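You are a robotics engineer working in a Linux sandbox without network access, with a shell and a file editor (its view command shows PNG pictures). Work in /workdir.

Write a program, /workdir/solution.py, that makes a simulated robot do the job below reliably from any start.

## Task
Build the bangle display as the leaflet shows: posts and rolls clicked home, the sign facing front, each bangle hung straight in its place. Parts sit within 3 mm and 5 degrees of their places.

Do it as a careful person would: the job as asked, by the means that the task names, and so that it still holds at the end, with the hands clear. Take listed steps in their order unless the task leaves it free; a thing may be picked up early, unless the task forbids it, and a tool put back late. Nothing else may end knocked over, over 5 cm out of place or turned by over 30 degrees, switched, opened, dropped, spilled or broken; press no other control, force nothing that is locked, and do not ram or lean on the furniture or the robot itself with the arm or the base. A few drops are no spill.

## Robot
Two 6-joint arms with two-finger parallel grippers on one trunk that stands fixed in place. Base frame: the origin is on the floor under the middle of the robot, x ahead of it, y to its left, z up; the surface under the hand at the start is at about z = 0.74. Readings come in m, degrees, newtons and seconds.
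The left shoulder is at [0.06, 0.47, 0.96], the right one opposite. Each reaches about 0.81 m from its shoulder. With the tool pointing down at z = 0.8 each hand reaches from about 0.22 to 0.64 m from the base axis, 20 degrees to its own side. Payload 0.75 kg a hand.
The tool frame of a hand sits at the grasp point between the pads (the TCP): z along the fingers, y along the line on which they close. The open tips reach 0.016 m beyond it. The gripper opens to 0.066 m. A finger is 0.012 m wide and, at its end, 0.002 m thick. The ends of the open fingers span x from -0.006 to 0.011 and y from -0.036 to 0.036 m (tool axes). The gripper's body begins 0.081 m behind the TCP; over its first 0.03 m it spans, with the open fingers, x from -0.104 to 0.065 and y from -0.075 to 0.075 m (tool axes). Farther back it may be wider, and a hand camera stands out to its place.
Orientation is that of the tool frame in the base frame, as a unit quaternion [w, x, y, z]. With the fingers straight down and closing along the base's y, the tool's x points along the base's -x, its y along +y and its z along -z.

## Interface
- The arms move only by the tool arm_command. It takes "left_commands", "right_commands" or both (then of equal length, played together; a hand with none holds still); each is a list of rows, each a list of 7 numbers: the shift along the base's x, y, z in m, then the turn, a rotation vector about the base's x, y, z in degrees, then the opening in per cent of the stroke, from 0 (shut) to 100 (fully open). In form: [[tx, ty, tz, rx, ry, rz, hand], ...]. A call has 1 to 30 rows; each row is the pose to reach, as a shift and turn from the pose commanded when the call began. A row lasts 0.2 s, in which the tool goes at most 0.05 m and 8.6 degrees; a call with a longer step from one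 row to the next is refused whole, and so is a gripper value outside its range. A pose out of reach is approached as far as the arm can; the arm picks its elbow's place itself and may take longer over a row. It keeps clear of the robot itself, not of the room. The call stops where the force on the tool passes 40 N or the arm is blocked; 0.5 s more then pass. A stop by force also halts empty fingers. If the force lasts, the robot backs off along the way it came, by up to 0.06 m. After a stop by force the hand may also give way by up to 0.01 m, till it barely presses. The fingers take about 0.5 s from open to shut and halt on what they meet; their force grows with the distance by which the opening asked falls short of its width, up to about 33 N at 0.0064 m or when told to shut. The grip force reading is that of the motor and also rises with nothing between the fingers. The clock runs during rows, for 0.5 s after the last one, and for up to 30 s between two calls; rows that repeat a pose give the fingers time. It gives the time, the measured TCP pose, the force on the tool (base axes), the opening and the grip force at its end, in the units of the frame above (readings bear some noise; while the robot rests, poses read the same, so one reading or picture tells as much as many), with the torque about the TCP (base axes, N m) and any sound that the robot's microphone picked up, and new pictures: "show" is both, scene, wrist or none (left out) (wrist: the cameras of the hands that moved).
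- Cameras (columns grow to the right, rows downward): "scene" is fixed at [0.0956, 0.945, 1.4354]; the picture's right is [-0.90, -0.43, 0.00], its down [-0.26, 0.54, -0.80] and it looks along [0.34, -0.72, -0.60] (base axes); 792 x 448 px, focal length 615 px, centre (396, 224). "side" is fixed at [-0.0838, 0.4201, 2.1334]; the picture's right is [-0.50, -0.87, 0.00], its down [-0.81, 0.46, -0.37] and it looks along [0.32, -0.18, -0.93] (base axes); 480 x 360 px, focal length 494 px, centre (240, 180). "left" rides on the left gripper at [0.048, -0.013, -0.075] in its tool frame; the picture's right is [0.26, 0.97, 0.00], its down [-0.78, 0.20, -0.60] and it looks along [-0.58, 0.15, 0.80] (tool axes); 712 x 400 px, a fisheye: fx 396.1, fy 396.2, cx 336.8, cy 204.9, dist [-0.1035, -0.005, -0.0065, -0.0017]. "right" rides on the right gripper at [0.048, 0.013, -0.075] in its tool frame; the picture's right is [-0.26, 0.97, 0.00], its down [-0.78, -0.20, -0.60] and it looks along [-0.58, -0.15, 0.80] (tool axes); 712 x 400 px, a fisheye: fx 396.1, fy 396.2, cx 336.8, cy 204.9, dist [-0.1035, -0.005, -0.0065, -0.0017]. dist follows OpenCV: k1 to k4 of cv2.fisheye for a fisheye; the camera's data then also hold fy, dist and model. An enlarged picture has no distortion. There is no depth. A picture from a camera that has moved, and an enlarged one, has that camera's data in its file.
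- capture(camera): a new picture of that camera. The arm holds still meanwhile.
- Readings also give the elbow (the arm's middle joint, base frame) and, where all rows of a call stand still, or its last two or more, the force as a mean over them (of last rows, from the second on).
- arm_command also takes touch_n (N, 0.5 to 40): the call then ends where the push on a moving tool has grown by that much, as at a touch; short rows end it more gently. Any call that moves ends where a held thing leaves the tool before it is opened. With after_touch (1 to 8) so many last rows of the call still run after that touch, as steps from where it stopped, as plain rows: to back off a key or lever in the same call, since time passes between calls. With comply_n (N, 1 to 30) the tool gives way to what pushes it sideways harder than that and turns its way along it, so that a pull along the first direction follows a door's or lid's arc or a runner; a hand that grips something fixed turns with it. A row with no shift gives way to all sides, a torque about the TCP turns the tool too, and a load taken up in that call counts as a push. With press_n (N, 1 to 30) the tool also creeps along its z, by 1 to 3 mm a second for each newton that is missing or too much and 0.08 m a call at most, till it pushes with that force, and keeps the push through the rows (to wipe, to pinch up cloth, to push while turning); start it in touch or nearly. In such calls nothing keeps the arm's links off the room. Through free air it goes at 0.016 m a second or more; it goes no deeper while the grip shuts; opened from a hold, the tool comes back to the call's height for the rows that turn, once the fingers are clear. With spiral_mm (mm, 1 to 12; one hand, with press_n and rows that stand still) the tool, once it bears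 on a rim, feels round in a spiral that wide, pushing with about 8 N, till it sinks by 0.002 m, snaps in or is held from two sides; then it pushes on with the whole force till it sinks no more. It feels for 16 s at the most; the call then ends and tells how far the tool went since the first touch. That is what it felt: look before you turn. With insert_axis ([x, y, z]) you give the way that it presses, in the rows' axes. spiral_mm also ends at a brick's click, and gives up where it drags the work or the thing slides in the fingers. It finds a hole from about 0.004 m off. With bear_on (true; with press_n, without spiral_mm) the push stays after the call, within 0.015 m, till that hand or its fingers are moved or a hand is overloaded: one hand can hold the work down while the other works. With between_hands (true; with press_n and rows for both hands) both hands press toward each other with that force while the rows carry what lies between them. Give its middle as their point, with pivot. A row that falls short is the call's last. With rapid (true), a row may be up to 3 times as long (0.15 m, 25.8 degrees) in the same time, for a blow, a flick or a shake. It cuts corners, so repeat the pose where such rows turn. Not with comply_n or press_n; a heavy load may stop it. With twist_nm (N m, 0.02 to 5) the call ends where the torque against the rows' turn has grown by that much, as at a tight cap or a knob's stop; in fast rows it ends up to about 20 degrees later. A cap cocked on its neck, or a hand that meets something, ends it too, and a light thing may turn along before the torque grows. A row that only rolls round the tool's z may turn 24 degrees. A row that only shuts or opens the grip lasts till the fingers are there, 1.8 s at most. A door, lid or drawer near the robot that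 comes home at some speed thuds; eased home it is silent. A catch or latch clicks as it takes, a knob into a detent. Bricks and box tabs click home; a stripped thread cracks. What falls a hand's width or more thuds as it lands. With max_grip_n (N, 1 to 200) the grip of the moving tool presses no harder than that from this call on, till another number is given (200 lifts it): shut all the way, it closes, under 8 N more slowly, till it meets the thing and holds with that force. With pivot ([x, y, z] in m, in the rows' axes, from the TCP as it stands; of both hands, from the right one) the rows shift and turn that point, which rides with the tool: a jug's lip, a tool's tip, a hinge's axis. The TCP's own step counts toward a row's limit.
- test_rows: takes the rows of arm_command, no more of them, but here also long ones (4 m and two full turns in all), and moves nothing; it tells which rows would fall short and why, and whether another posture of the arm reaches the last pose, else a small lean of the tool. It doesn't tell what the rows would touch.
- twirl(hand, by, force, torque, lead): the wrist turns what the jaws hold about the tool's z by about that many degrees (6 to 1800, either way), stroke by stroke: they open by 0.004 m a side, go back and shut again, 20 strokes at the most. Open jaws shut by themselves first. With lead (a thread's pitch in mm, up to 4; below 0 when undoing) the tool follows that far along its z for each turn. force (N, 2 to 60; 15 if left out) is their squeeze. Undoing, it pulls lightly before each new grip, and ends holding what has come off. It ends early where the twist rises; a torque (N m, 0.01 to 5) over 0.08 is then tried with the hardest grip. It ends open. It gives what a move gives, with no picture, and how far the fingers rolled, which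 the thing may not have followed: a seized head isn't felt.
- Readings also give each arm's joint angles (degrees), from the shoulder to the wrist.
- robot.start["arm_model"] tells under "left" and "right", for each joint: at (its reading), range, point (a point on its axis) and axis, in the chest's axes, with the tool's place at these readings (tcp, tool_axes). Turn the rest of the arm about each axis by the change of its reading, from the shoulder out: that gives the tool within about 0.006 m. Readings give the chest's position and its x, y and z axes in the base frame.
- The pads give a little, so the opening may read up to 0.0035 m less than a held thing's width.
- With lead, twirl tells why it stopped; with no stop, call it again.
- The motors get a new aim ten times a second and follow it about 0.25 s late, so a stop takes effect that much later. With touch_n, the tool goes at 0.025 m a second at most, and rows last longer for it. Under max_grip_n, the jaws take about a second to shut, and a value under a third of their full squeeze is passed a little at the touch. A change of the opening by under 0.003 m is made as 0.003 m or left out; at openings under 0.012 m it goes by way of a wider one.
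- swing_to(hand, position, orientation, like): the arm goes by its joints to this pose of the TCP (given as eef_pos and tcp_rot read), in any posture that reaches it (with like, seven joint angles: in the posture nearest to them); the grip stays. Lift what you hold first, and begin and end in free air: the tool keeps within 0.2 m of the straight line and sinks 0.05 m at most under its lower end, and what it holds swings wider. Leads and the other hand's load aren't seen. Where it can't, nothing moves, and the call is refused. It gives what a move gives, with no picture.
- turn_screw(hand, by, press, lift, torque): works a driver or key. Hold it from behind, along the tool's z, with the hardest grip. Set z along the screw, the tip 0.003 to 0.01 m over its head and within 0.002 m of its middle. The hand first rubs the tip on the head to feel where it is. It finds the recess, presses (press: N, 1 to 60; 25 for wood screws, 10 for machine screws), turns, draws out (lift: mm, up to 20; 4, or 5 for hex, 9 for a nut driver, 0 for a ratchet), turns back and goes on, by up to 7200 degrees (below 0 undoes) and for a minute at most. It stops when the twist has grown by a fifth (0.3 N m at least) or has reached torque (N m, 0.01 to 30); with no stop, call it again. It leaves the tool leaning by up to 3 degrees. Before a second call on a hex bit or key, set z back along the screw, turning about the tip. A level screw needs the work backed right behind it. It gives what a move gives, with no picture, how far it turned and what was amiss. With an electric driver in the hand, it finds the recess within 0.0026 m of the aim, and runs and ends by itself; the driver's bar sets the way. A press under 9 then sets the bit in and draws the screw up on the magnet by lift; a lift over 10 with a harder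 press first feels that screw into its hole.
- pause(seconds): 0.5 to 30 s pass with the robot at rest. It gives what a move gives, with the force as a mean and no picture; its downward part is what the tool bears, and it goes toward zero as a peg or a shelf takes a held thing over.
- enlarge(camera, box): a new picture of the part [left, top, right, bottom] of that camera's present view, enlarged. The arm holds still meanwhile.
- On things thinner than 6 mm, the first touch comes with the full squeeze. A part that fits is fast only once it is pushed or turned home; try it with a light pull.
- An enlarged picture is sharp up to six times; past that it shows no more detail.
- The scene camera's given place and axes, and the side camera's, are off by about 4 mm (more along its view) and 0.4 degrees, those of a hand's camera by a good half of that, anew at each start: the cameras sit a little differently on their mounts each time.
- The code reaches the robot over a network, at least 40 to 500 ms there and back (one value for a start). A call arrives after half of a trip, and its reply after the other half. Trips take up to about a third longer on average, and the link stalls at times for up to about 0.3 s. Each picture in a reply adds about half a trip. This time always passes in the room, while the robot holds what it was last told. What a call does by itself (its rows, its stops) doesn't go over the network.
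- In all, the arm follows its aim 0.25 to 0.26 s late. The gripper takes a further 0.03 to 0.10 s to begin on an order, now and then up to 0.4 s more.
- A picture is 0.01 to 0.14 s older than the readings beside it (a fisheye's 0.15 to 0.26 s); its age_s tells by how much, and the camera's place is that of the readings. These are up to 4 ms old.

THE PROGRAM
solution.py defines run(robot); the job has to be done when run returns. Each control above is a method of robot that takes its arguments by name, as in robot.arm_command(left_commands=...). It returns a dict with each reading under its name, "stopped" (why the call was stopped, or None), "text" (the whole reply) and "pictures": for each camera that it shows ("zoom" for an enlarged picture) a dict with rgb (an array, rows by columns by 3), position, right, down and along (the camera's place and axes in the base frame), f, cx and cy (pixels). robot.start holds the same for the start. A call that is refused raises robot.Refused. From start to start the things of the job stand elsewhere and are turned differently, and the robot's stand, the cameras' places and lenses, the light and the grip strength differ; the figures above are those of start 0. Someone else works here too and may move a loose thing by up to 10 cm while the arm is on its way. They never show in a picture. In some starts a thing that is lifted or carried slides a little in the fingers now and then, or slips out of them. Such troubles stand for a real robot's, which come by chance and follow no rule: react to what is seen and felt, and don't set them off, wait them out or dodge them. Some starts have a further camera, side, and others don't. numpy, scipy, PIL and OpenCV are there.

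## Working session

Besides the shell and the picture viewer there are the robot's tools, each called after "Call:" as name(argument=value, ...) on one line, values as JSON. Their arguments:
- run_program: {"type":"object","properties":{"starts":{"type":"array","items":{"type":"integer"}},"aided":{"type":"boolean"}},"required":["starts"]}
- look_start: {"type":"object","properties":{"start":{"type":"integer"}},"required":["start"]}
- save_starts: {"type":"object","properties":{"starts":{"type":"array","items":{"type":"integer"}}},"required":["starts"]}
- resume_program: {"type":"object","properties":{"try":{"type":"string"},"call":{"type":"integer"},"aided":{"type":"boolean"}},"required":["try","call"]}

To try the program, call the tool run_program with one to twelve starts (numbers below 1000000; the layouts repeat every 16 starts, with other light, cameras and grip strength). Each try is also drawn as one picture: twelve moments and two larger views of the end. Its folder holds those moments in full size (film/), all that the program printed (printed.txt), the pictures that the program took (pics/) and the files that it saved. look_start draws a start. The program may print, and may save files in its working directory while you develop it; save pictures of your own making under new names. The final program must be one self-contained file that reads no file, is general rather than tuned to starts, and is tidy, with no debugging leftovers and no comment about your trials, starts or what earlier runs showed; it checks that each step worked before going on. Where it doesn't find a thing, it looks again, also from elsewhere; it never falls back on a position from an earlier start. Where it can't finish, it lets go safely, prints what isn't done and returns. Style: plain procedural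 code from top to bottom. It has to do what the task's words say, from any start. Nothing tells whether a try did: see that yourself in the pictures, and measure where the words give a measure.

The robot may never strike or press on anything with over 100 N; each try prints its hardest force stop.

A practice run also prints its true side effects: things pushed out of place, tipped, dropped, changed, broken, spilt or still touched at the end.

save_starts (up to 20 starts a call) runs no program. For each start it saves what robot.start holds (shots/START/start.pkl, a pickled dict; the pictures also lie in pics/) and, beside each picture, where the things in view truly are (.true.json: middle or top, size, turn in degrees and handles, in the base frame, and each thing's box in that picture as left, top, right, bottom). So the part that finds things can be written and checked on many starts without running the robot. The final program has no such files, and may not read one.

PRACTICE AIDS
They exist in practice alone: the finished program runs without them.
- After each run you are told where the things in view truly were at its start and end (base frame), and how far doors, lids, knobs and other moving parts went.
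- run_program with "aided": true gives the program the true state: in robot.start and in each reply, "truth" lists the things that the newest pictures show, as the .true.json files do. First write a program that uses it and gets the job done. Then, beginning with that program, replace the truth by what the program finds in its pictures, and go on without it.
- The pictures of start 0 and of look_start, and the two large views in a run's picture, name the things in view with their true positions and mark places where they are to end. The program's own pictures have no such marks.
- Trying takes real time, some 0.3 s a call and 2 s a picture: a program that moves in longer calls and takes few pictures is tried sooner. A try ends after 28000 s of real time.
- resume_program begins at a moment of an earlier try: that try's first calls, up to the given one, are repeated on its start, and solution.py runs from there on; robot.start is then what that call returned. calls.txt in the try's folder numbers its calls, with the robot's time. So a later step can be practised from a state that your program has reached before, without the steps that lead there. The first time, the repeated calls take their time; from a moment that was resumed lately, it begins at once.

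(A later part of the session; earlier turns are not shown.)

```bash
cd /workdir && (dev/lg 013_start103 160 177; dev/lg 013_start108 164 181;  dev/lg 013_start110 246 260) | grep -E "observed|ease|bear 1 |SETB" | cut -c1-140; echo; grep -h "bear 2 10" runs/013*/log.txt | wc -l; grep -h -A1 "bear 1 7" runs/013*/log.txt | grep "bear 1 7" | sed 's/  */ /g; s/\[ /[/g' | awk '{print $6,$7,$8}' | tr '\n' ' ' | sed 's/mm//g'
```

```text
164 ease 4 [0.25 -0.45 0.4]mm [0.11 -0.07 -0.06]deg trim [-0.06 0.03 -0.28 -0.16 -0.12 -0.]
167 observed tall post [2.2 -1.64 24.46]mm [-0.53 -0.07 0.07]deg truth ([0.602, 0.0, 0.862], 90.0, 0)
171 ease 4 [-0. 0.14 0.74]mm [0.02 -0.34 -0.01]deg trim [-0.06 -0.09 0.03 -0.6 -0.15 0.67]
172 bear 1 7 part-seat [1.44 2.8 14.41]mm [0.64 -0.53 0.39]deg F[-3.1 -2.8 6.7] w23.0
177 SETBACK the tall post does not go in
164 observed tall post [-1.27 4.27 26.5]mm [1.49 -0.99 -0.49]deg truth ([0.647, 0.052, 0.866], -91.0, 1)
170 ease 6 [-1.43 0.77 -1.15]mm [0.19 0.2 -0.08]deg trim [0.11 -0.26 0.26 0.1 0.03 -0.04]
171 bear 1 7 part-seat [0.99 0.33 11.5]mm [-0.23 -0.08 -0.11]deg F[-2.3 1.1 4.9] w22.8
181 SETBACK the tall post does not go in
246 ease 1 [-0.34 -0.25 -1.17]mm [0.29 -0.09 0.09]deg trim [0. 0. 0. 0. 0. 0.]
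249 observed cream roll [0.97 -4.88 17.58]mm [0.49 -0.16 -0.6]deg truth ([0.601, -0.004, 0.951], -90.0, 1)
251 ease 2 [-0.07 -0.37 0.38]mm [0.34 -0.48 -0.1]deg trim [0.06 0.02 -0.46 -0.13 0.3 0.34]
253 observed cream roll [-0.22 -0.58 22.32]mm [0.16 -0.59 -0.3]deg truth ([0.6, 0.001, 0.955], -90.0, 0)
254 ease 1 [0.21 -0.05 -0.52]mm [0.14 -0.06 -0.01]deg trim [0.06 0.02 -0.46 -0.13 0.3 0.34]
255 bear 1 7 part-seat [1.34 -0.03 9.78]mm [-0.22 -0.55 0.3]deg F[-4.2 3.6 7.3] w24.6
260 SETBACK the cream roll does not go in

41
[-0.09 -0.04 5.66] [1.78 -4.09 14.14] [-1.1 0.17 4.68] [-0.27 -0.13 1.4 [-0.69 -0.51 1.5 [-0.14 -0.12 7.29] [-0.43 -0.69 4.88] [-0.24 0.31 4.35] [0.3 -0.81 2.44] [-0.28 -0.21 6.52] [1.44 2.8 14.41] [-1.12 -0.22 4.39] [-0.13 0.44 3.61] [-0.25 -0.43 4.26] [-0.6 0.42 6.2 [-1.22 -0.86 5.8 [0.42 0.56 1.2 [0.18 -0.55 3.3 [2.43 -1.01 15.86] [-3.21 0.99 2.37] [-1.25 -1.25 2.27] [0.72 1.42 9.18] [-0.51 0.65 6.54] [0.99 0.33 11.5 [-0.77 0.39 3.81] [-0.67 0.22 1.94] [-1.13 0.48 3.87] [-0.57 0.51 5.53] [2.35 -0.95 15.35] [-0.28 0.57 2.97] [-0.08 -0.06 2.02] [1.78 -1.24 12.48] [-1.86 -0.49 4.9 [0.26 -0.35 5.72] [1.34 -0.03 9.78] [1. -1.29 8.3 [0.44 -1.09 9.03] [-0.33 0.49 3.99] [-0.43 -0.55 3.26] [0.26 -0.24 6.52] [-0.07 0.57 6.62] [-0.74 -0.61 5.78] [-0.46 0.43 3.48] [-0.36 0.95 7.84] [-0.45 0.52 4.76] [-2.21 -0.13 4.37] [-0.75 0.09 4.6 [-0.19 -0.32 8.52] [0.27 0.33 2.82] [-0.05 -0.36 3.16] 
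```

```bash
cd /workdir && ls && wc -l src/*.py && cat src/a_head.py src/b_shapes.py src/c_arm.py
```

```text
dev
pics
runs
shots
solution.py
src
start0
  103 src/a_head.py
  145 src/b_shapes.py
  221 src/c_arm.py
  252 src/d_vision.py
  342 src/e_plan.py
  479 src/f_find.py
  346 src/g_job.py
 1888 total
"""Builds the bangle display: sign, posts, rolls, then the four bangles."""
import cv2
import numpy as np
from scipy.spatial import ConvexHull
from scipy.spatial.transform import Rotation

# ---------------------------------------------------------------- poses

X, Y, Z = np.eye(3)
MM, DEG = 0.001, np.pi / 180
RANDOM = np.random.default_rng(0)


class Setback(Exception):
    """A step did not come off as planned."""


def pose(R=np.eye(3), p=(0, 0, 0)):
    T = np.zeros(np.broadcast_shapes(np.shape(R)[:-2], np.shape(p)[:-1]) + (4, 4))
    T[..., :3, :3], T[..., :3, 3], T[..., 3, 3] = R, p, 1
    return T


def shift(*p):
    return pose(p=p)


def turn(vector):
    return Rotation.from_rotvec(vector).as_matrix()


def about(axis, angle):
    """Turns about x, y or z (0, 1 or 2) by one angle or many."""
    R, i, j = np.zeros(np.shape(angle) + (3, 3)), (axis + 1) % 3, (axis + 2) % 3
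    R[..., axis, axis], R[..., i, i], R[..., j, i] = 1, np.cos(angle), np.sin(angle)
    R[..., j, j], R[..., i, j] = R[..., i, i], -R[..., j, i]
    return R


def random_turns(count):
    return Rotation.from_quat(RANDOM.normal(size=(count, 4))).as_matrix()


def turn_of(R):
    return Rotation.from_matrix(R[:3, :3]).as_rotvec()


def inverse(T):
    R = np.swapaxes(T[..., :3, :3], -1, -2)
    return pose(R, -(R @ T[..., :3, 3:])[..., 0])


def carry(T, points):
    """The points as placed by one pose, or by each of many."""
    return np.asarray(points) @ np.swapaxes(T[..., :3, :3], -1, -2) + (T[:3, 3] if T.ndim == 2 else T[..., None, :3, 3])


def unit(v):
    return v / (np.linalg.norm(v, axis=-1, keepdims=True) + 1e-12)


def axes(y, z):
    z = unit(np.asarray(z, float))
    x = unit(np.cross(y, z))
    return np.stack([x, np.cross(z, x), z], -1)


def moved(T, offset):
    return pose(T[..., :3, :3], T[..., :3, 3] + offset)


def twisted(T, twist, pivot):
    """T shifted by twist[:3] and turned by twist[3:] about the pivot, all in base axes."""
    R = turn(twist[3:])
    return pose(R @ T[:3, :3], pivot + twist[:3] + R @ (T[:3, 3] - pivot))


def twist_between(A, B, pivot=None):
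    pivot = A[:3, 3] if pivot is None else pivot
    D = B @ inverse(A)
    return np.r_[carry(D, pivot) - pivot, turn_of(D)]


def apart(A, B):
    twist = twist_between(A, B)
    return np.linalg.norm(twist[:3]), np.linalg.norm(twist[3:])


def between(A, B, share):
    return twisted(A, twist_between(A, B) * share, A[:3, 3])


def spread(metres, radians):
    return np.diag(np.r_[np.ones(3) * metres, np.ones(3) * radians] ** 2)


def score(entry):
    return entry[0]


def ramp(value, low, high):
    return np.clip((value - low) / (high - low), 0, 1)

# ---------------------------------------------------------------- shapes (given in mm)

TABLE = 0.74
RING, TUBE, ROLL = 0.034, 0.0048, 0.013


def solid(corners, colour):
    """A convex solid: its edges, the two faces at each edge, all its face planes and its box."""
    corners = np.asarray(corners, float) * MM
    hull = ConvexHull(corners)
    planes = hull.equations
    edges = np.array([(face[k - 1], face[k - 2], i, j)
                      for i, (face, beside) in enumerate(zip(hull.simplices, hull.neighbors))
                      for k, j in enumerate(beside) if j > i and planes[i, :3] @ planes[j, :3] < 0.99999])
    return dict(kind="solid", colour=colour, a=corners[edges[:, 0]], b=corners[edges[:, 1]],
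                one=planes[edges[:, 2]], other=planes[edges[:, 3]], planes=np.unique(planes.round(7), axis=0),
                centre=(corners.max(0) + corners.min(0)) / 2, half=np.ptp(corners, axis=0) / 2)


def slab(levels, colour="black"):
    """Levels: height, from x, to x, from y, to y."""
    return solid([(x, y, z) for z, x0, x1, y0, y1 in levels for x in (x0, x1) for y in (y0, y1)], colour)


def block(levels, colour="black"):
    """Levels: height, size along x, size along y."""
    return slab([(z, -a / 2, a / 2, -b / 2, b / 2) for z, a, b in levels], colour)


def box(x0, x1, y0, y1, z0, z1):
    return slab([(z0, x0, x1, y0, y1), (z1, x0, x1, y0, y1)])


def hole(x, a, b, z, facing=1):
    rim = np.array([(x - a / 2, -b / 2, z), (x + a / 2, -b / 2, z), (x + a / 2, b / 2, z), (x - a / 2, b / 2, z)]) * MM
    return dict(kind="hole", a=rim, b=np.roll(rim, -1, 0), facing=facing)


def post(a, b, length):
    return [block([(0, a - 3, b - 3), (2, a, b), (length - 10, a, b)], "wood"),
            block([(length - 10, a - 5, b - 4), (length - 2, a - 5, b - 4), (length, a - 8, b - 7)], "wood")]


def roll(colour, a, b):
    around = np.arange(24) * 15 * DEG
    bar = [(r * np.cos(t), y, 25 + r * np.sin(t)) for y, r in ((-80, 11), (-78, 13), (78, 13), (80, 11)) for t in around]
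    return [solid(bar, colour), block([(0, 23.5, 29.7), (14, 23.5, 29.7)], "wood"), hole(0, a - 4.4, b - 3.4, 0, -1)]


def bangle(colour):
    return [dict(kind="ring", colour=colour, middle=about(1, np.arange(48) * 7.5 * DEG) @ X * RING,
                 centre=np.zeros(3), half=np.array([RING, 0, RING]) + TUBE)]


def beads_in(shapes, extra=0.0):
    """Balls (x, y, z, radius) that fill the shapes."""
    beads = []
    for shape in shapes:
        if shape["kind"] == "ring":
            beads += [(*p, TUBE + extra) for p in shape["middle"][::2]]
        elif shape["kind"] == "solid":
            radius = shape["half"].min()
            rows = [np.linspace(c - h + radius, c + h - radius, int(np.ceil((h - radius) / radius * 1.3 - 0.1)) + 1)
                    for c, h in zip(shape["centre"], shape["half"])]
            beads += [(x, y, z, radius + extra) for x in rows[0] for y in rows[1] for z in rows[2]]
    return np.array(beads)


def finger_beads(side):
    beads = []
    for z in (14.8, 12, 8.5, 4, -2, -9, -17, -27, -38, -50, -64):
        x0, x1, y0, y1 = (np.interp(-z, -FINGER[:, 0], FINGER[:, k]) for k in range(1, 5))
        radius = (y1 - y0) / 2
        beads += [(x, side * (y0 + radius), z, radius) for x in np.linspace(x0 + radius, x1 - radius, 3)]
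    return np.array(beads) * MM


def distance(shape, points):
    if shape["kind"] == "ring":
        return np.hypot(np.hypot(points[:, 0], points[:, 2]) - RING, points[:, 1]) - TUBE
    beyond = abs(points - shape["centre"]) - shape["half"]
    return np.maximum(np.linalg.norm(beyond.clip(0), axis=1) + beyond.max(1).clip(max=0),
                      (points @ shape["planes"][:, :3].T + shape["planes"][:, 3]).max(1))


def clearance(centres, radii, things, enough=0.03):
    """For each set of beads, how far it stays off the things, which are pairs of shapes and pose."""
    least = np.full(len(centres), enough)
    middles = centres.mean(1)
    spans = (np.linalg.norm(centres - middles[:, None], axis=2) + radii).max(1, initial=0) + enough
    for shapes, T in things:
        back = inverse(T)
        for shape in shapes:
            if shape["kind"] == "hole":
                continue
            sets = np.flatnonzero((abs(carry(back, middles) - shape["centre"]) - shape["half"]).max(1) < spans)
            if len(sets):
                local = carry(back, centres[sets])
                i, j = np.nonzero((abs(local - shape["centre"]) - shape["half"]).max(2) < radii + enough)
                np.minimum.at(least, sets[i], distance(shape, local[i, j]) - radii[j])
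    return least


# Parts are given as they stand in the display: x to the back, y to the left, z up.
SHAPES = {
    "plinth": [block([(0, 140, 170), (24, 140, 170)], "marble"),
               hole(-54, 12.8, 81, 24), hole(-20, 14.6, 18.7, 24), hole(45, 16.6, 24.7, 24)],
    "leaflet": [slab([(0, -96.5, 96.5, -210, 210), (265, 38, 41, -210, 210)], "marble")],
    "sign": [block([(0, 12, 80), (40, 12, 80)], "purple")],
    "tall post": post(16, 24, 175),
    "short post": post(14, 18, 100),
    "black roll": roll("black", 14, 18),
    "cream roll": roll("cream", 16, 24),
    **{colour + " bangle": bangle(colour) for colour in ("blue", "orange", "green", "pink")},
}
BEADS = {name: beads_in(shapes) for name, shapes in SHAPES.items()}

# The leaflet's steps in order: each part, what carries it, and its seat on that.
HANG = 0.025 + ROLL + TUBE - RING
STEPS = {
    "sign": ("plinth", (-0.054, 0, 0.010)),
    "short post": ("plinth", (-0.020, 0, 0.010)),
    "tall post": ("plinth", (0.045, 0, 0.010)),
    "black roll": ("short post", (0, 0, 0.090)),
    "cream roll": ("tall post", (0, 0, 0.165)),
    "blue bangle": ("black roll", (0, -0.047, HANG)),
    "orange bangle": ("black roll", (0, 0.047, HANG)),
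    "green bangle": ("cream roll", (0, -0.047, HANG)),
    "pink bangle": ("cream roll", (0, 0.047, HANG)),
}
FITS = ["short post", "tall post", "black roll", "cream roll"]    # the parts that snap home

# The robot: a shut finger as slab levels, the rest of the hand, the arm's links and its stand.
FINGER = np.array([(15.2, -1.25, 8.6, -0.1, 1.9), (-35, -18.6, 18.8, 4.5, 23.2), (-48, -25, 30, 5.5, 26),
                   (-62, -20, 24, 7, 26), (-74, -18, 21, 7, 26)])
FINGERS = {side: [slab(levels * [1, 1, 1, side, side]) for levels in (FINGER[:2], FINGER[1:])] for side in (-1, 1)}
BODY = [box(-30, 30, -77, 77, -106, -74), box(-110, -38, -27, 27, -143, -93), box(28, 68, -27, 27, -104, -68),
        box(-40, 40, -40, 40, -228, -104)]
LINK = [box(-35, 35, -35, 35, -30, 320)]
STAND = [box(-200, 185, -700, 700, 600, 835), box(-20, 140, 390, 550, 835, 1000), box(-20, 140, -550, -390, 835, 1000)]
CLUTTER = [box(330, 700, -700, 0, 0, 150)]    # the far corner, from the plinth, where other things are kept
BODY_BEADS = beads_in(BODY, 0.007)
FINGER_BEADS = np.r_[finger_beads(-1), finger_beads(1)]


# ---------------------------------------------------------------- the arms

OTHER = {"left": "right", "right": "left"}
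SIDE = {"left": 1, "right": -1}
SHOULDER = {hand: np.array([0.06, 0.47 * side, 0.96]) for hand, side in SIDE.items()}
UPPER, CRANK, FORE, REACH = np.hypot(0.05955, 0.3), np.arctan2(0.05955, 0.3), 0.3, 0.1997
LOW = np.array([-168, -95, 5, -168, -98, -168]) * DEG
HIGH = np.array([168, 67, 160, 168, 112, 168]) * DEG
FRICTION = np.array([0.26, 0.73, 0.52, 0.2, 0.2, 0.36]) * DEG
PLAY = np.array([0.07, 0.07, 0.07, 0.3, 0.25, 0.3]) * DEG
RUN_UP = np.array([0.2, 0.3, 0.3, 0.7, 0.6, 0.7]) * DEG
DROOP = np.array([0, 0.185, 0.185, 1.2, 1.0, 0]) * DEG
STIFFNESS = np.array([43, 265, 227, 10.4, 37, 10.4])
OPEN = 0.066

ARM = {}       # for each hand: its posture, command, calibration and load
PLACES = {}    # the pose of each thing that has been found
BUILT = []     # the plinth and the parts that sit in their places
STATE = {}     # the table's colour for each camera, the calibration's doubt, the part at hand, how many fits have snapped


def chain(hand, q):
    """A point on each joint, each joint's axis and the tool's pose, for one posture or many."""
    q = np.moveaxis(q, -1, 0)
    waist = about(2, q[0])
    fore = waist @ about(1, q[1] + q[2])
    rolled = fore @ about(2, q[3])
    R = rolled @ about(1, q[4]) @ about(2, q[5])
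    elbow = SHOULDER[hand] + (waist @ about(1, q[1] + CRANK))[..., 2] * UPPER
    shoulder, wrist = SHOULDER[hand] + 0 * elbow, elbow + fore[..., 2] * FORE
    points = np.stack([shoulder, shoulder, elbow, wrist, wrist, wrist], -2)
    lines = np.stack([waist[..., 2], waist[..., 1], waist[..., 1], fore[..., 2], rolled[..., 1], R[..., 2]], -2)
    return points, lines, pose(R, wrist + R[..., 2] * REACH)


def unchain(hand, T):
    """Both postures of the wrist for each tool pose; not a number where it is out of reach."""
    x, y, z = np.moveaxis(T[..., :3, 3] - T[..., :3, 2] * REACH - SHOULDER[hand], -1, 0)
    span, rise, waist = np.sqrt(x * x + y * y + z * z), np.arctan2(np.hypot(x, y), z), np.arctan2(y, x)
    span = np.where((span > 0.1) & (span < UPPER + FORE), span, np.nan)
    upper = rise - np.arccos((UPPER ** 2 + span ** 2 - FORE ** 2) / (2 * UPPER * span))
    fore = rise + np.arccos((FORE ** 2 + span ** 2 - UPPER ** 2) / (2 * FORE * span))
    M = about(1, -fore) @ about(2, -waist) @ T[..., :3, :3]
    return np.stack([np.stack([waist, upper - CRANK, fore - upper + CRANK,
                               np.arctan2(s * M[..., 1, 2], s * M[..., 0, 2]), s * np.arccos(M[..., 2, 2].clip(-1, 1)),
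                               np.arctan2(s * M[..., 2, 1], -s * M[..., 2, 0])], -1) for s in (1, -1)], -2)


def tool(hand, q=None):
    """Where the tool truly is at a posture, by the calibration."""
    arm = ARM[hand]
    return arm["base"] @ chain(hand, (arm["q"] if q is None else q) + arm["offsets"])[2]


def postures(hand, T):
    q = unchain(hand, inverse(ARM[hand]["base"]) @ T) - ARM[hand]["offsets"]
    fine = ((q > LOW) & (q < HIGH)).all(-1) & (q[..., 2] > CRANK + 10 * DEG)
    return np.where(fine[..., None], q, np.nan)


def posture(hand, T, near):
    """The posture for that pose which follows on from the one given."""
    q = postures(hand, T)
    gaps = np.nan_to_num(abs(q - near).max(1), nan=9)
    if gaps.min() > 50 * DEG:
        raise Setback("a pose is out of reach")
    return q[gaps.argmin()]


def levers(hand, q, point):
    """The twist about the point that each joint gives, as columns."""
    points, lines, _ = chain(hand, q)
    return np.c_[np.cross(lines, point - points), lines].T


def sag(hand, q):
    points, lines, T = chain(hand, q)
    loads = ((0.8, points[1:3].mean(0), 2), (0.6, points[2:4].mean(0), 3), (0.7, points[3] + 0.07 * T[:3, 2], 5))
    return DROOP * sum((np.cross(place - points, -9.81 * mass * Z) * lines).sum(1) * (np.arange(6) < joints)
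                       for mass, place, joints in loads)


def holder_of(name):
    return next((hand for hand, arm in ARM.items() if arm["held"] == name), None)


def read_tool(reply, hand):
    w, x, y, z = reply[hand + "_tcp_rot"]
    return pose(Rotation.from_quat([x, y, z, w]).as_matrix(), reply[hand + "_eef_pos"])


def note(reply):
    """Takes over the readings of a reply."""
    for hand, arm in ARM.items():
        s = -SIDE[hand]
        q = np.radians(reply[hand + "_joint angles"])[[0, 1, 3, 4, 5, 6]] * [s, 1, 1, s, 1, s]
        T = read_tool(reply, hand)
        J = levers(hand, q, T[:3, 3]) * np.repeat([1, 0.2], 3)[:, None]
        miss = twist_between(chain(hand, q)[2], T) * np.repeat([1, 0.2], 3)
        arm["q"] = q + np.linalg.solve(J.T @ J + 0.002 * np.eye(6), J.T @ miss)
        arm["width"], arm["force"] = reply[hand + "_width"], np.array(reply[hand + "_contact_force"])
        if arm["held"]:
            PLACES[arm["held"]] = tool(hand) @ inverse(arm["grasp"])
    sounds = " ".join(line for line in reply["text"].splitlines() if line.startswith("heard"))
    STATE["snaps"] += sounds.count("snap") - sounds.count("pop")


def check(hand, reply):
    """Raises a setback if the move was stopped or the load is gone."""
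    arm = ARM[hand]
    note(reply)
    if reply["stopped"]:
        arm["aim"], arm["adrift"] = arm["q"], True
    for each in ARM.values():
        if each["held"] and each["width"] < 0.003:
            each["held"], name = None, each["held"]
            PLACES.pop(name, None)
            raise Setback(f"the {name} slipped out")
    if reply["stopped"]:
        raise Setback(f"the {hand} arm was stopped: {reply['stopped']}")


def play(robot, hand, aims, opening=None):
    """Commands these postures, one a row, in as many calls as it takes."""
    arm = ARM[hand]
    arm["opening"] = arm["opening"] if opening is None else float(np.clip(opening, 0, OPEN))
    steps = [arm["aim"]]
    for aim in aims:
        metres, radians = apart(chain(hand, steps[-1])[2], chain(hand, aim)[2])
        steps += list(np.linspace(steps[-1], aim, int(max(metres / 0.044, radians / (7.8 * DEG))) + 2)[1:])
    while len(steps) > 1:
        start, rows = chain(hand, steps[0])[2], []
        for aim in steps[1:31]:
            twist = twist_between(start, chain(hand, aim)[2])
            rows.append([*map(float, twist[:3]), *map(float, twist[3:] / DEG), 100 * arm["opening"] / OPEN])
            if np.linalg.norm(twist[3:]) > 150 * DEG:
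                break
        steps = steps[len(rows):]
        try:
            reply = robot.arm_command(**{hand + "_commands": rows})
        except robot.Refused as refusal:
            raise Setback(f"a move was refused: {refusal}")
        arm["aim"] = steps[0]
        check(hand, reply)


def swing(robot, hand, q):
    """Goes by the joints to a posture, which also fixes the commanded pose anew."""
    aim, s = q - sag(hand, q), -SIDE[hand]
    T = chain(hand, aim)[2]
    like = np.insert(aim * [s, 1, 1, s, 1, s] / DEG, 2, 0)
    try:
        reply = robot.swing_to(hand=hand, position=T[:3, 3].tolist(), like=like.tolist(),
                               orientation=np.roll(Rotation.from_matrix(T[:3, :3]).as_quat(), 1).tolist())
    except robot.Refused as refusal:
        raise Setback(f"a swing was refused: {refusal}")
    ARM[hand].update(aim=aim, adrift=False)
    check(hand, reply)


def led(hand, path):
    """The commands that keep the arm on a path, leading each joint by its friction and sag."""
    arm, aims = ARM[hand], []
    for before, q in zip(path, path[1:]):
        arm["way"] = np.where(abs(q - before) > 0.004 * DEG, np.sign(q - before), arm["way"])
        lead = FRICTION * arm["way"] - sag(hand, q) + arm["trim"]
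        aims += [q + lead] if aims else [before + lead, q + lead]
    return aims + aims[-1:]


def pressing(hand, q, point, force):
    """What to add to a command so that the arm bears on the point with that force."""
    return levers(hand, q, point)[:3].T @ force / STIFFNESS


def line(hand, q, T, step):
    """Postures along the straight way from a posture to a tool pose."""
    start, path = tool(hand, q), [q]
    metres, radians = apart(start, T)
    for share in np.linspace(0, 1, int(max(metres, radians * 0.15) / step) + 2)[1:]:
        path.append(posture(hand, between(start, T, share), path[-1]))
    return path


def glide(robot, hand, T, step=0.008, opening=None):
    path = line(hand, ARM[hand]["q"], T, step)
    play(robot, hand, led(hand, path), opening)
    return path[-1]


def ease(robot, hand, T, way, within, short=0.0, grasp=pose()):
    """Brings the tool, or the part in that grasp, to a pose along a direction.

    The command is trimmed that far short of the pose, where nothing touches yet. Every joint comes
    from the same side each time, so that its friction holds it back alike.
    """
    arm, stop = ARM[hand], moved(T, -short * way)
    q = posture(hand, stop @ grasp, arm["q"])
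    onward = posture(hand, moved(stop @ grasp, 0.005 * way), q) - q
    start = q - np.where(onward < 0, -1, 1) * np.maximum(abs(onward), RUN_UP)
    for _ in range(6):
        run_up = line(hand, arm["q"], tool(hand, start), 0.008)
        play(robot, hand, led(hand, run_up + list(np.linspace(start, q, 5))))
        miss = twist_between(tool(hand) @ inverse(grasp), stop)
        metres = np.linalg.norm(miss[:3] - 0.3 * way * (miss[:3] @ way))
        if metres < within and np.linalg.norm(miss[3:]) < (0.2 + 500 * within) * DEG:
            break
        arm["trim"] = (arm["trim"] + 0.7 * (q - arm["q"])).clip(-DEG, DEG)
    if metres > within + 0.003:
        raise Setback(f"something holds the {hand} hand back")
    if short:
        path = line(hand, q, T @ grasp, 0.002)
        play(robot, hand, led(hand, path))
        return path[-1]
    return q


def grip(robot, hand, opening):
    play(robot, hand, [ARM[hand]["aim"]] * 3, opening)
```

```bash
cd /workdir && cat src/d_vision.py
```

```text
# ---------------------------------------------------------------- fitting shapes to pictures

# Ranges of greenness, warmth and lightness (logarithms), each taken against the table's.
COLOURS = {
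    "marble": ((-0.25, -0.065), (-0.22, 0.33), (-0.75, 2)),
    "cream": ((-0.25, -0.055), (-0.08, 0.40), (-0.70, 2)),
    "black": ((-0.28, -0.055), (-0.30, 0.30), (-5, -0.40)),
    "sheen": ((-0.28, -0.045), (-0.30, 0.33), (-5, 0.15)),
    "wood": ((-0.18, 0.10), (0.33, 1.05), (-2, 2)),
    "purple": ((-2, -0.30), (-0.60, -0.03), (-3, 2)),
    "pink": ((-2, -0.30), (0.0, 1.20), (-3, 2)),
    "orange": ((-0.45, 0.55), (0.90, 5), (-3, 2)),
    "green": ((0.17, 3), (-0.10, 1.70), (-3, 2)),
    "blue": ((-0.20, 0.35), (-3, -0.26), (-3, 2)),
    "table": ((-0.05, 0.10), (-0.28, 0.28), (-3, 2)),
}
PATTERNED = ("purple", "pink", "orange", "green", "blue")


def prepare(picture, table_colour=None):
    """Adds the colour layers; returns the table's colour, against which they are taken."""
    rgb = picture["rgb"].astype(np.float32)
    r, g, b = np.moveaxis(np.log(cv2.GaussianBlur(rgb, (0, 0), 0.6) + 6), 2, 0)
    tone = np.dstack([g - (r + b) / 2, r - b, (r + g + b) / 3])
    table = (tone[..., 0] > 0.09) & (tone[..., 0] < 0.35) & (abs(tone[..., 1]) < 0.45) & (tone[..., 2] > 4)
    if table.mean() > 0.04 or table_colour is None:
        table_colour = np.median(tone[table], axis=0) if table.any() else np.array([0.13, 0, 5])
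    picture["tone"] = tone - table_colour.astype(np.float32)
    picture["lab"] = cv2.cvtColor(rgb / 255, cv2.COLOR_RGB2Lab)
    picture["layers"] = {}
    return table_colour


def layer(picture, colour, far=0.4):
    """How much each pixel looks like that colour, from 0 to 1; letters and odd strands seen that far off are filled in."""
    gap = int(0.003 * picture["f"] / far) if colour in PATTERNED else 0
    if (colour, gap) not in picture["layers"]:
        like = 1
        for k, ((low, high), soft) in enumerate(zip(COLOURS[colour], (0.025, 0.08, 0.2))):
            value = picture["tone"][..., k]
            like = like * ramp(value, low - soft, low + soft) * ramp(-value, -high - soft, -high + soft)
        if gap:
            like = cv2.morphologyEx(like, cv2.MORPH_CLOSE, cv2.getStructuringElement(cv2.MORPH_ELLIPSE, (2 * gap + 1,) * 2))
        picture["layers"][colour, gap] = like.astype(np.float32)
    return picture["layers"][colour, gap]


def project(picture, points):
    x, y, z = np.moveaxis(carry(inverse(picture["T"]), points), -1, 0)
    if "dist" in picture:
        off = np.maximum(np.hypot(x, y), 1e-9)
        angle = np.arctan2(off, z)
        bent = np.minimum(angle, 1.2) ** 2
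        scale = angle * np.polyval(np.r_[picture["dist"][::-1], 1], bent) / off
    else:
        scale = 1 / np.maximum(z, 1e-3)
    return np.stack([picture["cx"] - 0.5 + picture["f"] * scale * x,
                     picture["cy"] - 0.5 + picture.get("fy", picture["f"]) * scale * y], -1)


def sample(image, pixels, outside=0):
    pixels = pixels.astype(np.float32).reshape((-1, pixels.shape[-2], 2) if pixels.ndim > 2 else (-1, 1, 2))
    return cv2.remap(image, pixels[..., 0], pixels[..., 1], cv2.INTER_LINEAR, borderValue=outside)


def screened(shape, eye, points, margin):
    """Which of the points lie behind the shape, grown by the margin, as seen from the eye (or each from its own)."""
    if shape["kind"] == "hole":
        return np.zeros(len(points), bool)
    rays = points - eye
    if shape["kind"] == "ring":
        ahead = shape["middle"][:, None] - eye
        along = (ahead * rays).sum(2) / (rays ** 2).sum(1)
        miss = np.linalg.norm(along[..., None] * rays - ahead, axis=2)
        return ((miss < TUBE + margin) & (along > 0) & (along < 1 - 2 * TUBE / np.linalg.norm(rays, axis=1))).any(0)
    normals, offsets = shape["planes"][:, :3], shape["planes"][:, 3]
    slope = rays @ normals.T
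    meet = (margin - eye @ normals.T - offsets) / np.where(abs(slope) < 1e-12, 1e-12, slope)
    return np.where(slope < 0, meet, 0).max(1).clip(0) < np.where(slope >= 0, meet, 1).min(1).clip(max=1)


def in_sight(eye, points, things, margin):
    seen, eye = np.ones(len(points), bool), np.broadcast_to(eye, points.shape)
    for shapes, T in things:
        eyes, local = carry(inverse(T), eye), carry(inverse(T), points)
        for shape in shapes:
            if shape["kind"] != "hole":
                rays, ahead = local - eyes, shape["centre"] - eyes
                along = ((ahead * rays).sum(1) / (rays ** 2).sum(1)).clip(0, 1)
                near = seen & (np.linalg.norm(along[:, None] * rays - ahead, axis=1) < np.linalg.norm(shape["half"]) + 0.01)
                if near.any():
                    seen[near] = ~screened(shape, eyes[near], local[near], margin)
    return seen


def unhidden(picture, things, grow):
    """1 for the pixels that none of the things covers."""
    covered = np.zeros(picture["rgb"].shape[:2], np.uint8)
    for shapes, T in things:
        for shape in shapes:
            if shape["kind"] == "ring":
                thick = 2 * TUBE * picture["f"] / np.linalg.norm(T[:3, 3] - picture["T"][:3, 3])
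                pixels = project(picture, carry(T, shape["middle"])).clip(-3000, 3000).astype(np.int32)
                cv2.polylines(covered, [pixels], True, 1, int(thick) + 1)
            elif shape["kind"] == "solid":
                points = carry(T, np.linspace(shape["a"], shape["b"], 8).reshape(-1, 3))
                points = points[unit(points - picture["T"][:3, 3]) @ picture["T"][:3, 2] > 0.2]
                if len(points):
                    cv2.fillConvexPoly(covered, cv2.convexHull(project(picture, points).astype(np.int32)), 1)
    return 1 - cv2.dilate(covered, np.ones((2 * int(grow * picture["f"]) + 1,) * 2)).astype(np.float32)


def outline(shape, eye, step):
    """Points on the shape's visible edges, the way each runs, the way out, and which are folds."""
    if shape["kind"] == "ring":
        middle = shape["middle"]
        way = unit(np.roll(middle, -1, 0) - np.roll(middle, 1, 0))
        out = unit(np.cross(way, middle - eye))
        keep = np.tile(abs((way * unit(middle - eye)).sum(1)) < 0.97, 2)
        points, out = np.r_[middle + TUBE * out, middle - TUBE * out], np.r_[out, -out]
        return points[keep], np.r_[way, way][keep], out[keep], np.zeros(keep.sum(), bool)
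    if shape["kind"] == "hole":
        keep = np.full(4, (eye[2] - shape["a"][0, 2]) * shape["facing"] > 0.15 * np.linalg.norm(eye - shape["a"][0]))
        out, fold = np.cross(Z, shape["b"] - shape["a"]), ~keep
        step = step / 2
    else:
        one, other = (shape[k][:, :3] @ eye + shape[k][:, 3] > 0 for k in ("one", "other"))
        fold = one & other & ((shape["one"][:, :3] * shape["other"][:, :3]).sum(1) < 0.3)
        keep, out = fold | (one ^ other), shape["one"][:, :3] + shape["other"][:, :3]
    a, b = shape["a"][keep], shape["b"][keep]
    marks = np.r_[0, np.cumsum(np.linalg.norm(b - a, axis=1))]
    at = np.arange(step / 2, marks[-1], step)
    k = np.searchsorted(marks, at) - 1
    way = unit(b - a)[k]
    return a[k] + way * (at - marks[k])[:, None], way, out[keep][k], fold[keep][k]


def edge_profiles(picture, group, others, reach):
    """For points on the group's edges: how much the picture looks like that edge, across it.

    group and others are lists of (shapes, pose); the others only screen the group.
    """
    eye = picture["T"][:3, 3]
    across = np.arange(-reach - 3, reach + 3.01, 0.5)
    found = []
    for shapes, T in group:
        far = round(np.linalg.norm(eye - T[:3, 3]) * 25 + 0.5) / 25
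        step = max(far * 3.5 / picture["f"], 0.0012)
        for shape in shapes:
            points, way, out, fold = outline(shape, carry(inverse(T), eye), step)
            points, way, out = carry(T, points), way @ T[:3, :3].T, out @ T[:3, :3].T
            if not len(points):
                continue
            keep = sample(picture["free"], project(picture, points)).ravel() > 0.99
            keep[keep] = in_sight(eye, points[keep], group, -0.0002) & in_sight(eye, points[keep], others, 0.0015)
            if not keep.any():
                continue
            points, way, out, fold = points[keep], way[keep], out[keep], fold[keep]
            pixel = project(picture, points)
            along = unit(project(picture, points + 1e-4 * way) - pixel)
            normal = along[:, ::-1] * [1, -1]
            normal *= np.sign(((project(picture, points + 1e-4 * out) - pixel) * normal).sum(1))[:, None]
            coarse = max(1, 0.0005 * picture["f"] / far) if shape["kind"] == "ring" else 1
            line = pixel[:, None] + coarse * across[:, None] * normal[:, None]
            own = layer(picture, "sheen" if shape.get("colour") == "black" else shape.get("colour", "table"), far)
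            image = 50 * cv2.GaussianBlur(own, (0, 0), 0.7 * coarse) if shape["kind"] == "ring" else picture["lab"]
            shade = np.atleast_3d(sum(sample(image, line + k * coarse * along[:, None]) for k in (-1.3, 0, 1.3)) / 3)
            change = (shade[:, 8:-4] + shade[:, 7:-5] - shade[:, 5:-7] - shade[:, 4:-8]) / 2
            strength = np.linalg.norm(change * [1, 1.3, 1.3][:change.shape[2]], axis=2)
            if shape["kind"] == "hole":
                trust = (change[..., 0] < 0) * 1.0
            else:
                like = sample(own, line)
                inside = np.maximum(like[:, :-12], like[:, 2:-10])
                beyond = np.minimum(like[:, 12:], like[:, 10:-2])
                trust = np.where(fold[:, None], 0.5 * np.minimum(inside, beyond),
                                 (0.1 + 0.9 * inside) * (1 - 0.6 * beyond))
            trust = trust * (sample(picture["free"], line)[:, 6:-6] > 0.5)
            found.append((points, pixel, normal / coarse, strength, trust * strength / (strength + 5), fold))
    return [np.concatenate(column) for column in zip(*found)]


def edge_slopes(picture, points, pixel, normal, pivot):
    """How far each edge point goes across its edge, in pixels, for each part of a twist."""
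    pull = np.stack([((project(picture, points + 1e-5 * e) - pixel) * normal).sum(1) / 1e-5 for e in np.eye(3)], 1)
    return np.hstack([pull, np.cross(points - pivot, pull)])


def best_twist(scores, slopes, middle, doubt, reach):
    """The twist that lays most points on edges, by a random search that narrows down."""
    rows, width = np.arange(len(scores))[:, None], scores.shape[1]
    root, weigh = np.linalg.cholesky(doubt), np.linalg.inv(doubt)
    tries = middle + RANDOM.normal(size=(1200, 6)) @ root.T * 1.2
    tries[0] = 0
    for blur in (reach / 4, reach / 6, reach / 9, reach / 14, reach / 20):
        wide = cv2.dilate(scores.astype(np.float32), np.ones((1, 2 * int(blur) + 1)))
        wide = np.pad(cv2.GaussianBlur(wide, (8 * int(blur + 1) + 1, 1), 1 + blur), ((0, 0), (1, 1)))
        place = (2 * slopes @ tries.T + width / 2 + 1).astype(int).clip(0, width + 1)
        merit = wide[rows, place].mean(0) - 0.002 * (((tries - middle) @ weigh) * (tries - middle)).sum(1)
        best = tries[np.argsort(-merit)[:30]]
        scatter = np.linalg.inv(weigh * 3 + slopes.T @ slopes / len(slopes) / (0.5 * blur + 0.3) ** 2)
        tries = np.r_[best, np.repeat(best, 20, 0) + RANDOM.normal(size=(600, 6)) @ np.linalg.cholesky(scatter).T]
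    return best[0]


def fit(pictures, group, others, doubt, pivot):
    """Moves the group as a whole onto its edges in the pictures.

    doubt is the covariance of its twist about the pivot. Returns the motion, the share of the
    outline that was found, and the doubt that is left.
    """
    motion, reach, left, share = pose(), max(40, round(0.065 * pictures[0]["f"])), doubt, 0.0
    weigh = np.linalg.inv(doubt)
    for stage in range(5):
        placed = [(shapes, motion @ T) for shapes, T in group]
        centre = carry(motion, pivot)
        parts = []
        for picture in pictures:
            found = edge_profiles(picture, placed, others + picture["screens"], reach)
            if found:
                parts.append([edge_slopes(picture, *found[:3], centre), *found[3:]])
        if sum(len(part[0]) for part in parts) < 10:
            return pose(), 0.0, doubt
        slopes, strength, scores, fold = (np.concatenate(column) for column in zip(*parts))
        back = -twist_between(pose(), motion, pivot)
        if stage < 2:
            search = doubt if stage == 0 else doubt / 6
            width = float(np.clip(2.5 * np.sqrt(((slopes @ search) * slopes).sum(1).mean()), 5, reach))
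            few = slice(None, None, len(slopes) // 350 + 1)
            twist = best_twist(scores[few], slopes[few], back if stage == 0 else back / 3, search, width)
            reach = round(reach / 3) if stage == 0 else 4
        else:
            across = np.arange(-reach, reach + 0.01, 0.5)[1:-1]
            peak = (strength[:, 1:-1] >= strength[:, :-2]) & (strength[:, 1:-1] > strength[:, 2:])
            rows = np.arange(len(slopes))
            k = (peak * scores[:, 1:-1] * np.exp(-0.5 * (across / 2) ** 2)).argmax(1)
            a, b, c = (strength[rows, k + i] for i in range(3))
            gap = across[k] + 0.25 * np.clip((a - c) / np.minimum(a - 2 * b + c, -1e-6), -1, 1)
            trust = scores[rows, k + 1] * peak[rows, k]
            twist = np.zeros(6)
            for _ in range(5):
                miss = gap - slopes @ twist
                weight = trust / (1 + (miss / 1.2) ** 2) ** 2
                known = slopes.T @ (slopes * weight[:, None]) * 0.5
                left = np.linalg.inv(known + weigh)
                twist = left @ (slopes.T @ (weight * gap) * 0.5 + weigh @ back)
            share = ((abs(miss) < 1.5) & (trust > 0.2))[~fold].mean() if not fold.all() else 0.0
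        motion = twisted(motion, twist, centre)
    return motion, share, left
```

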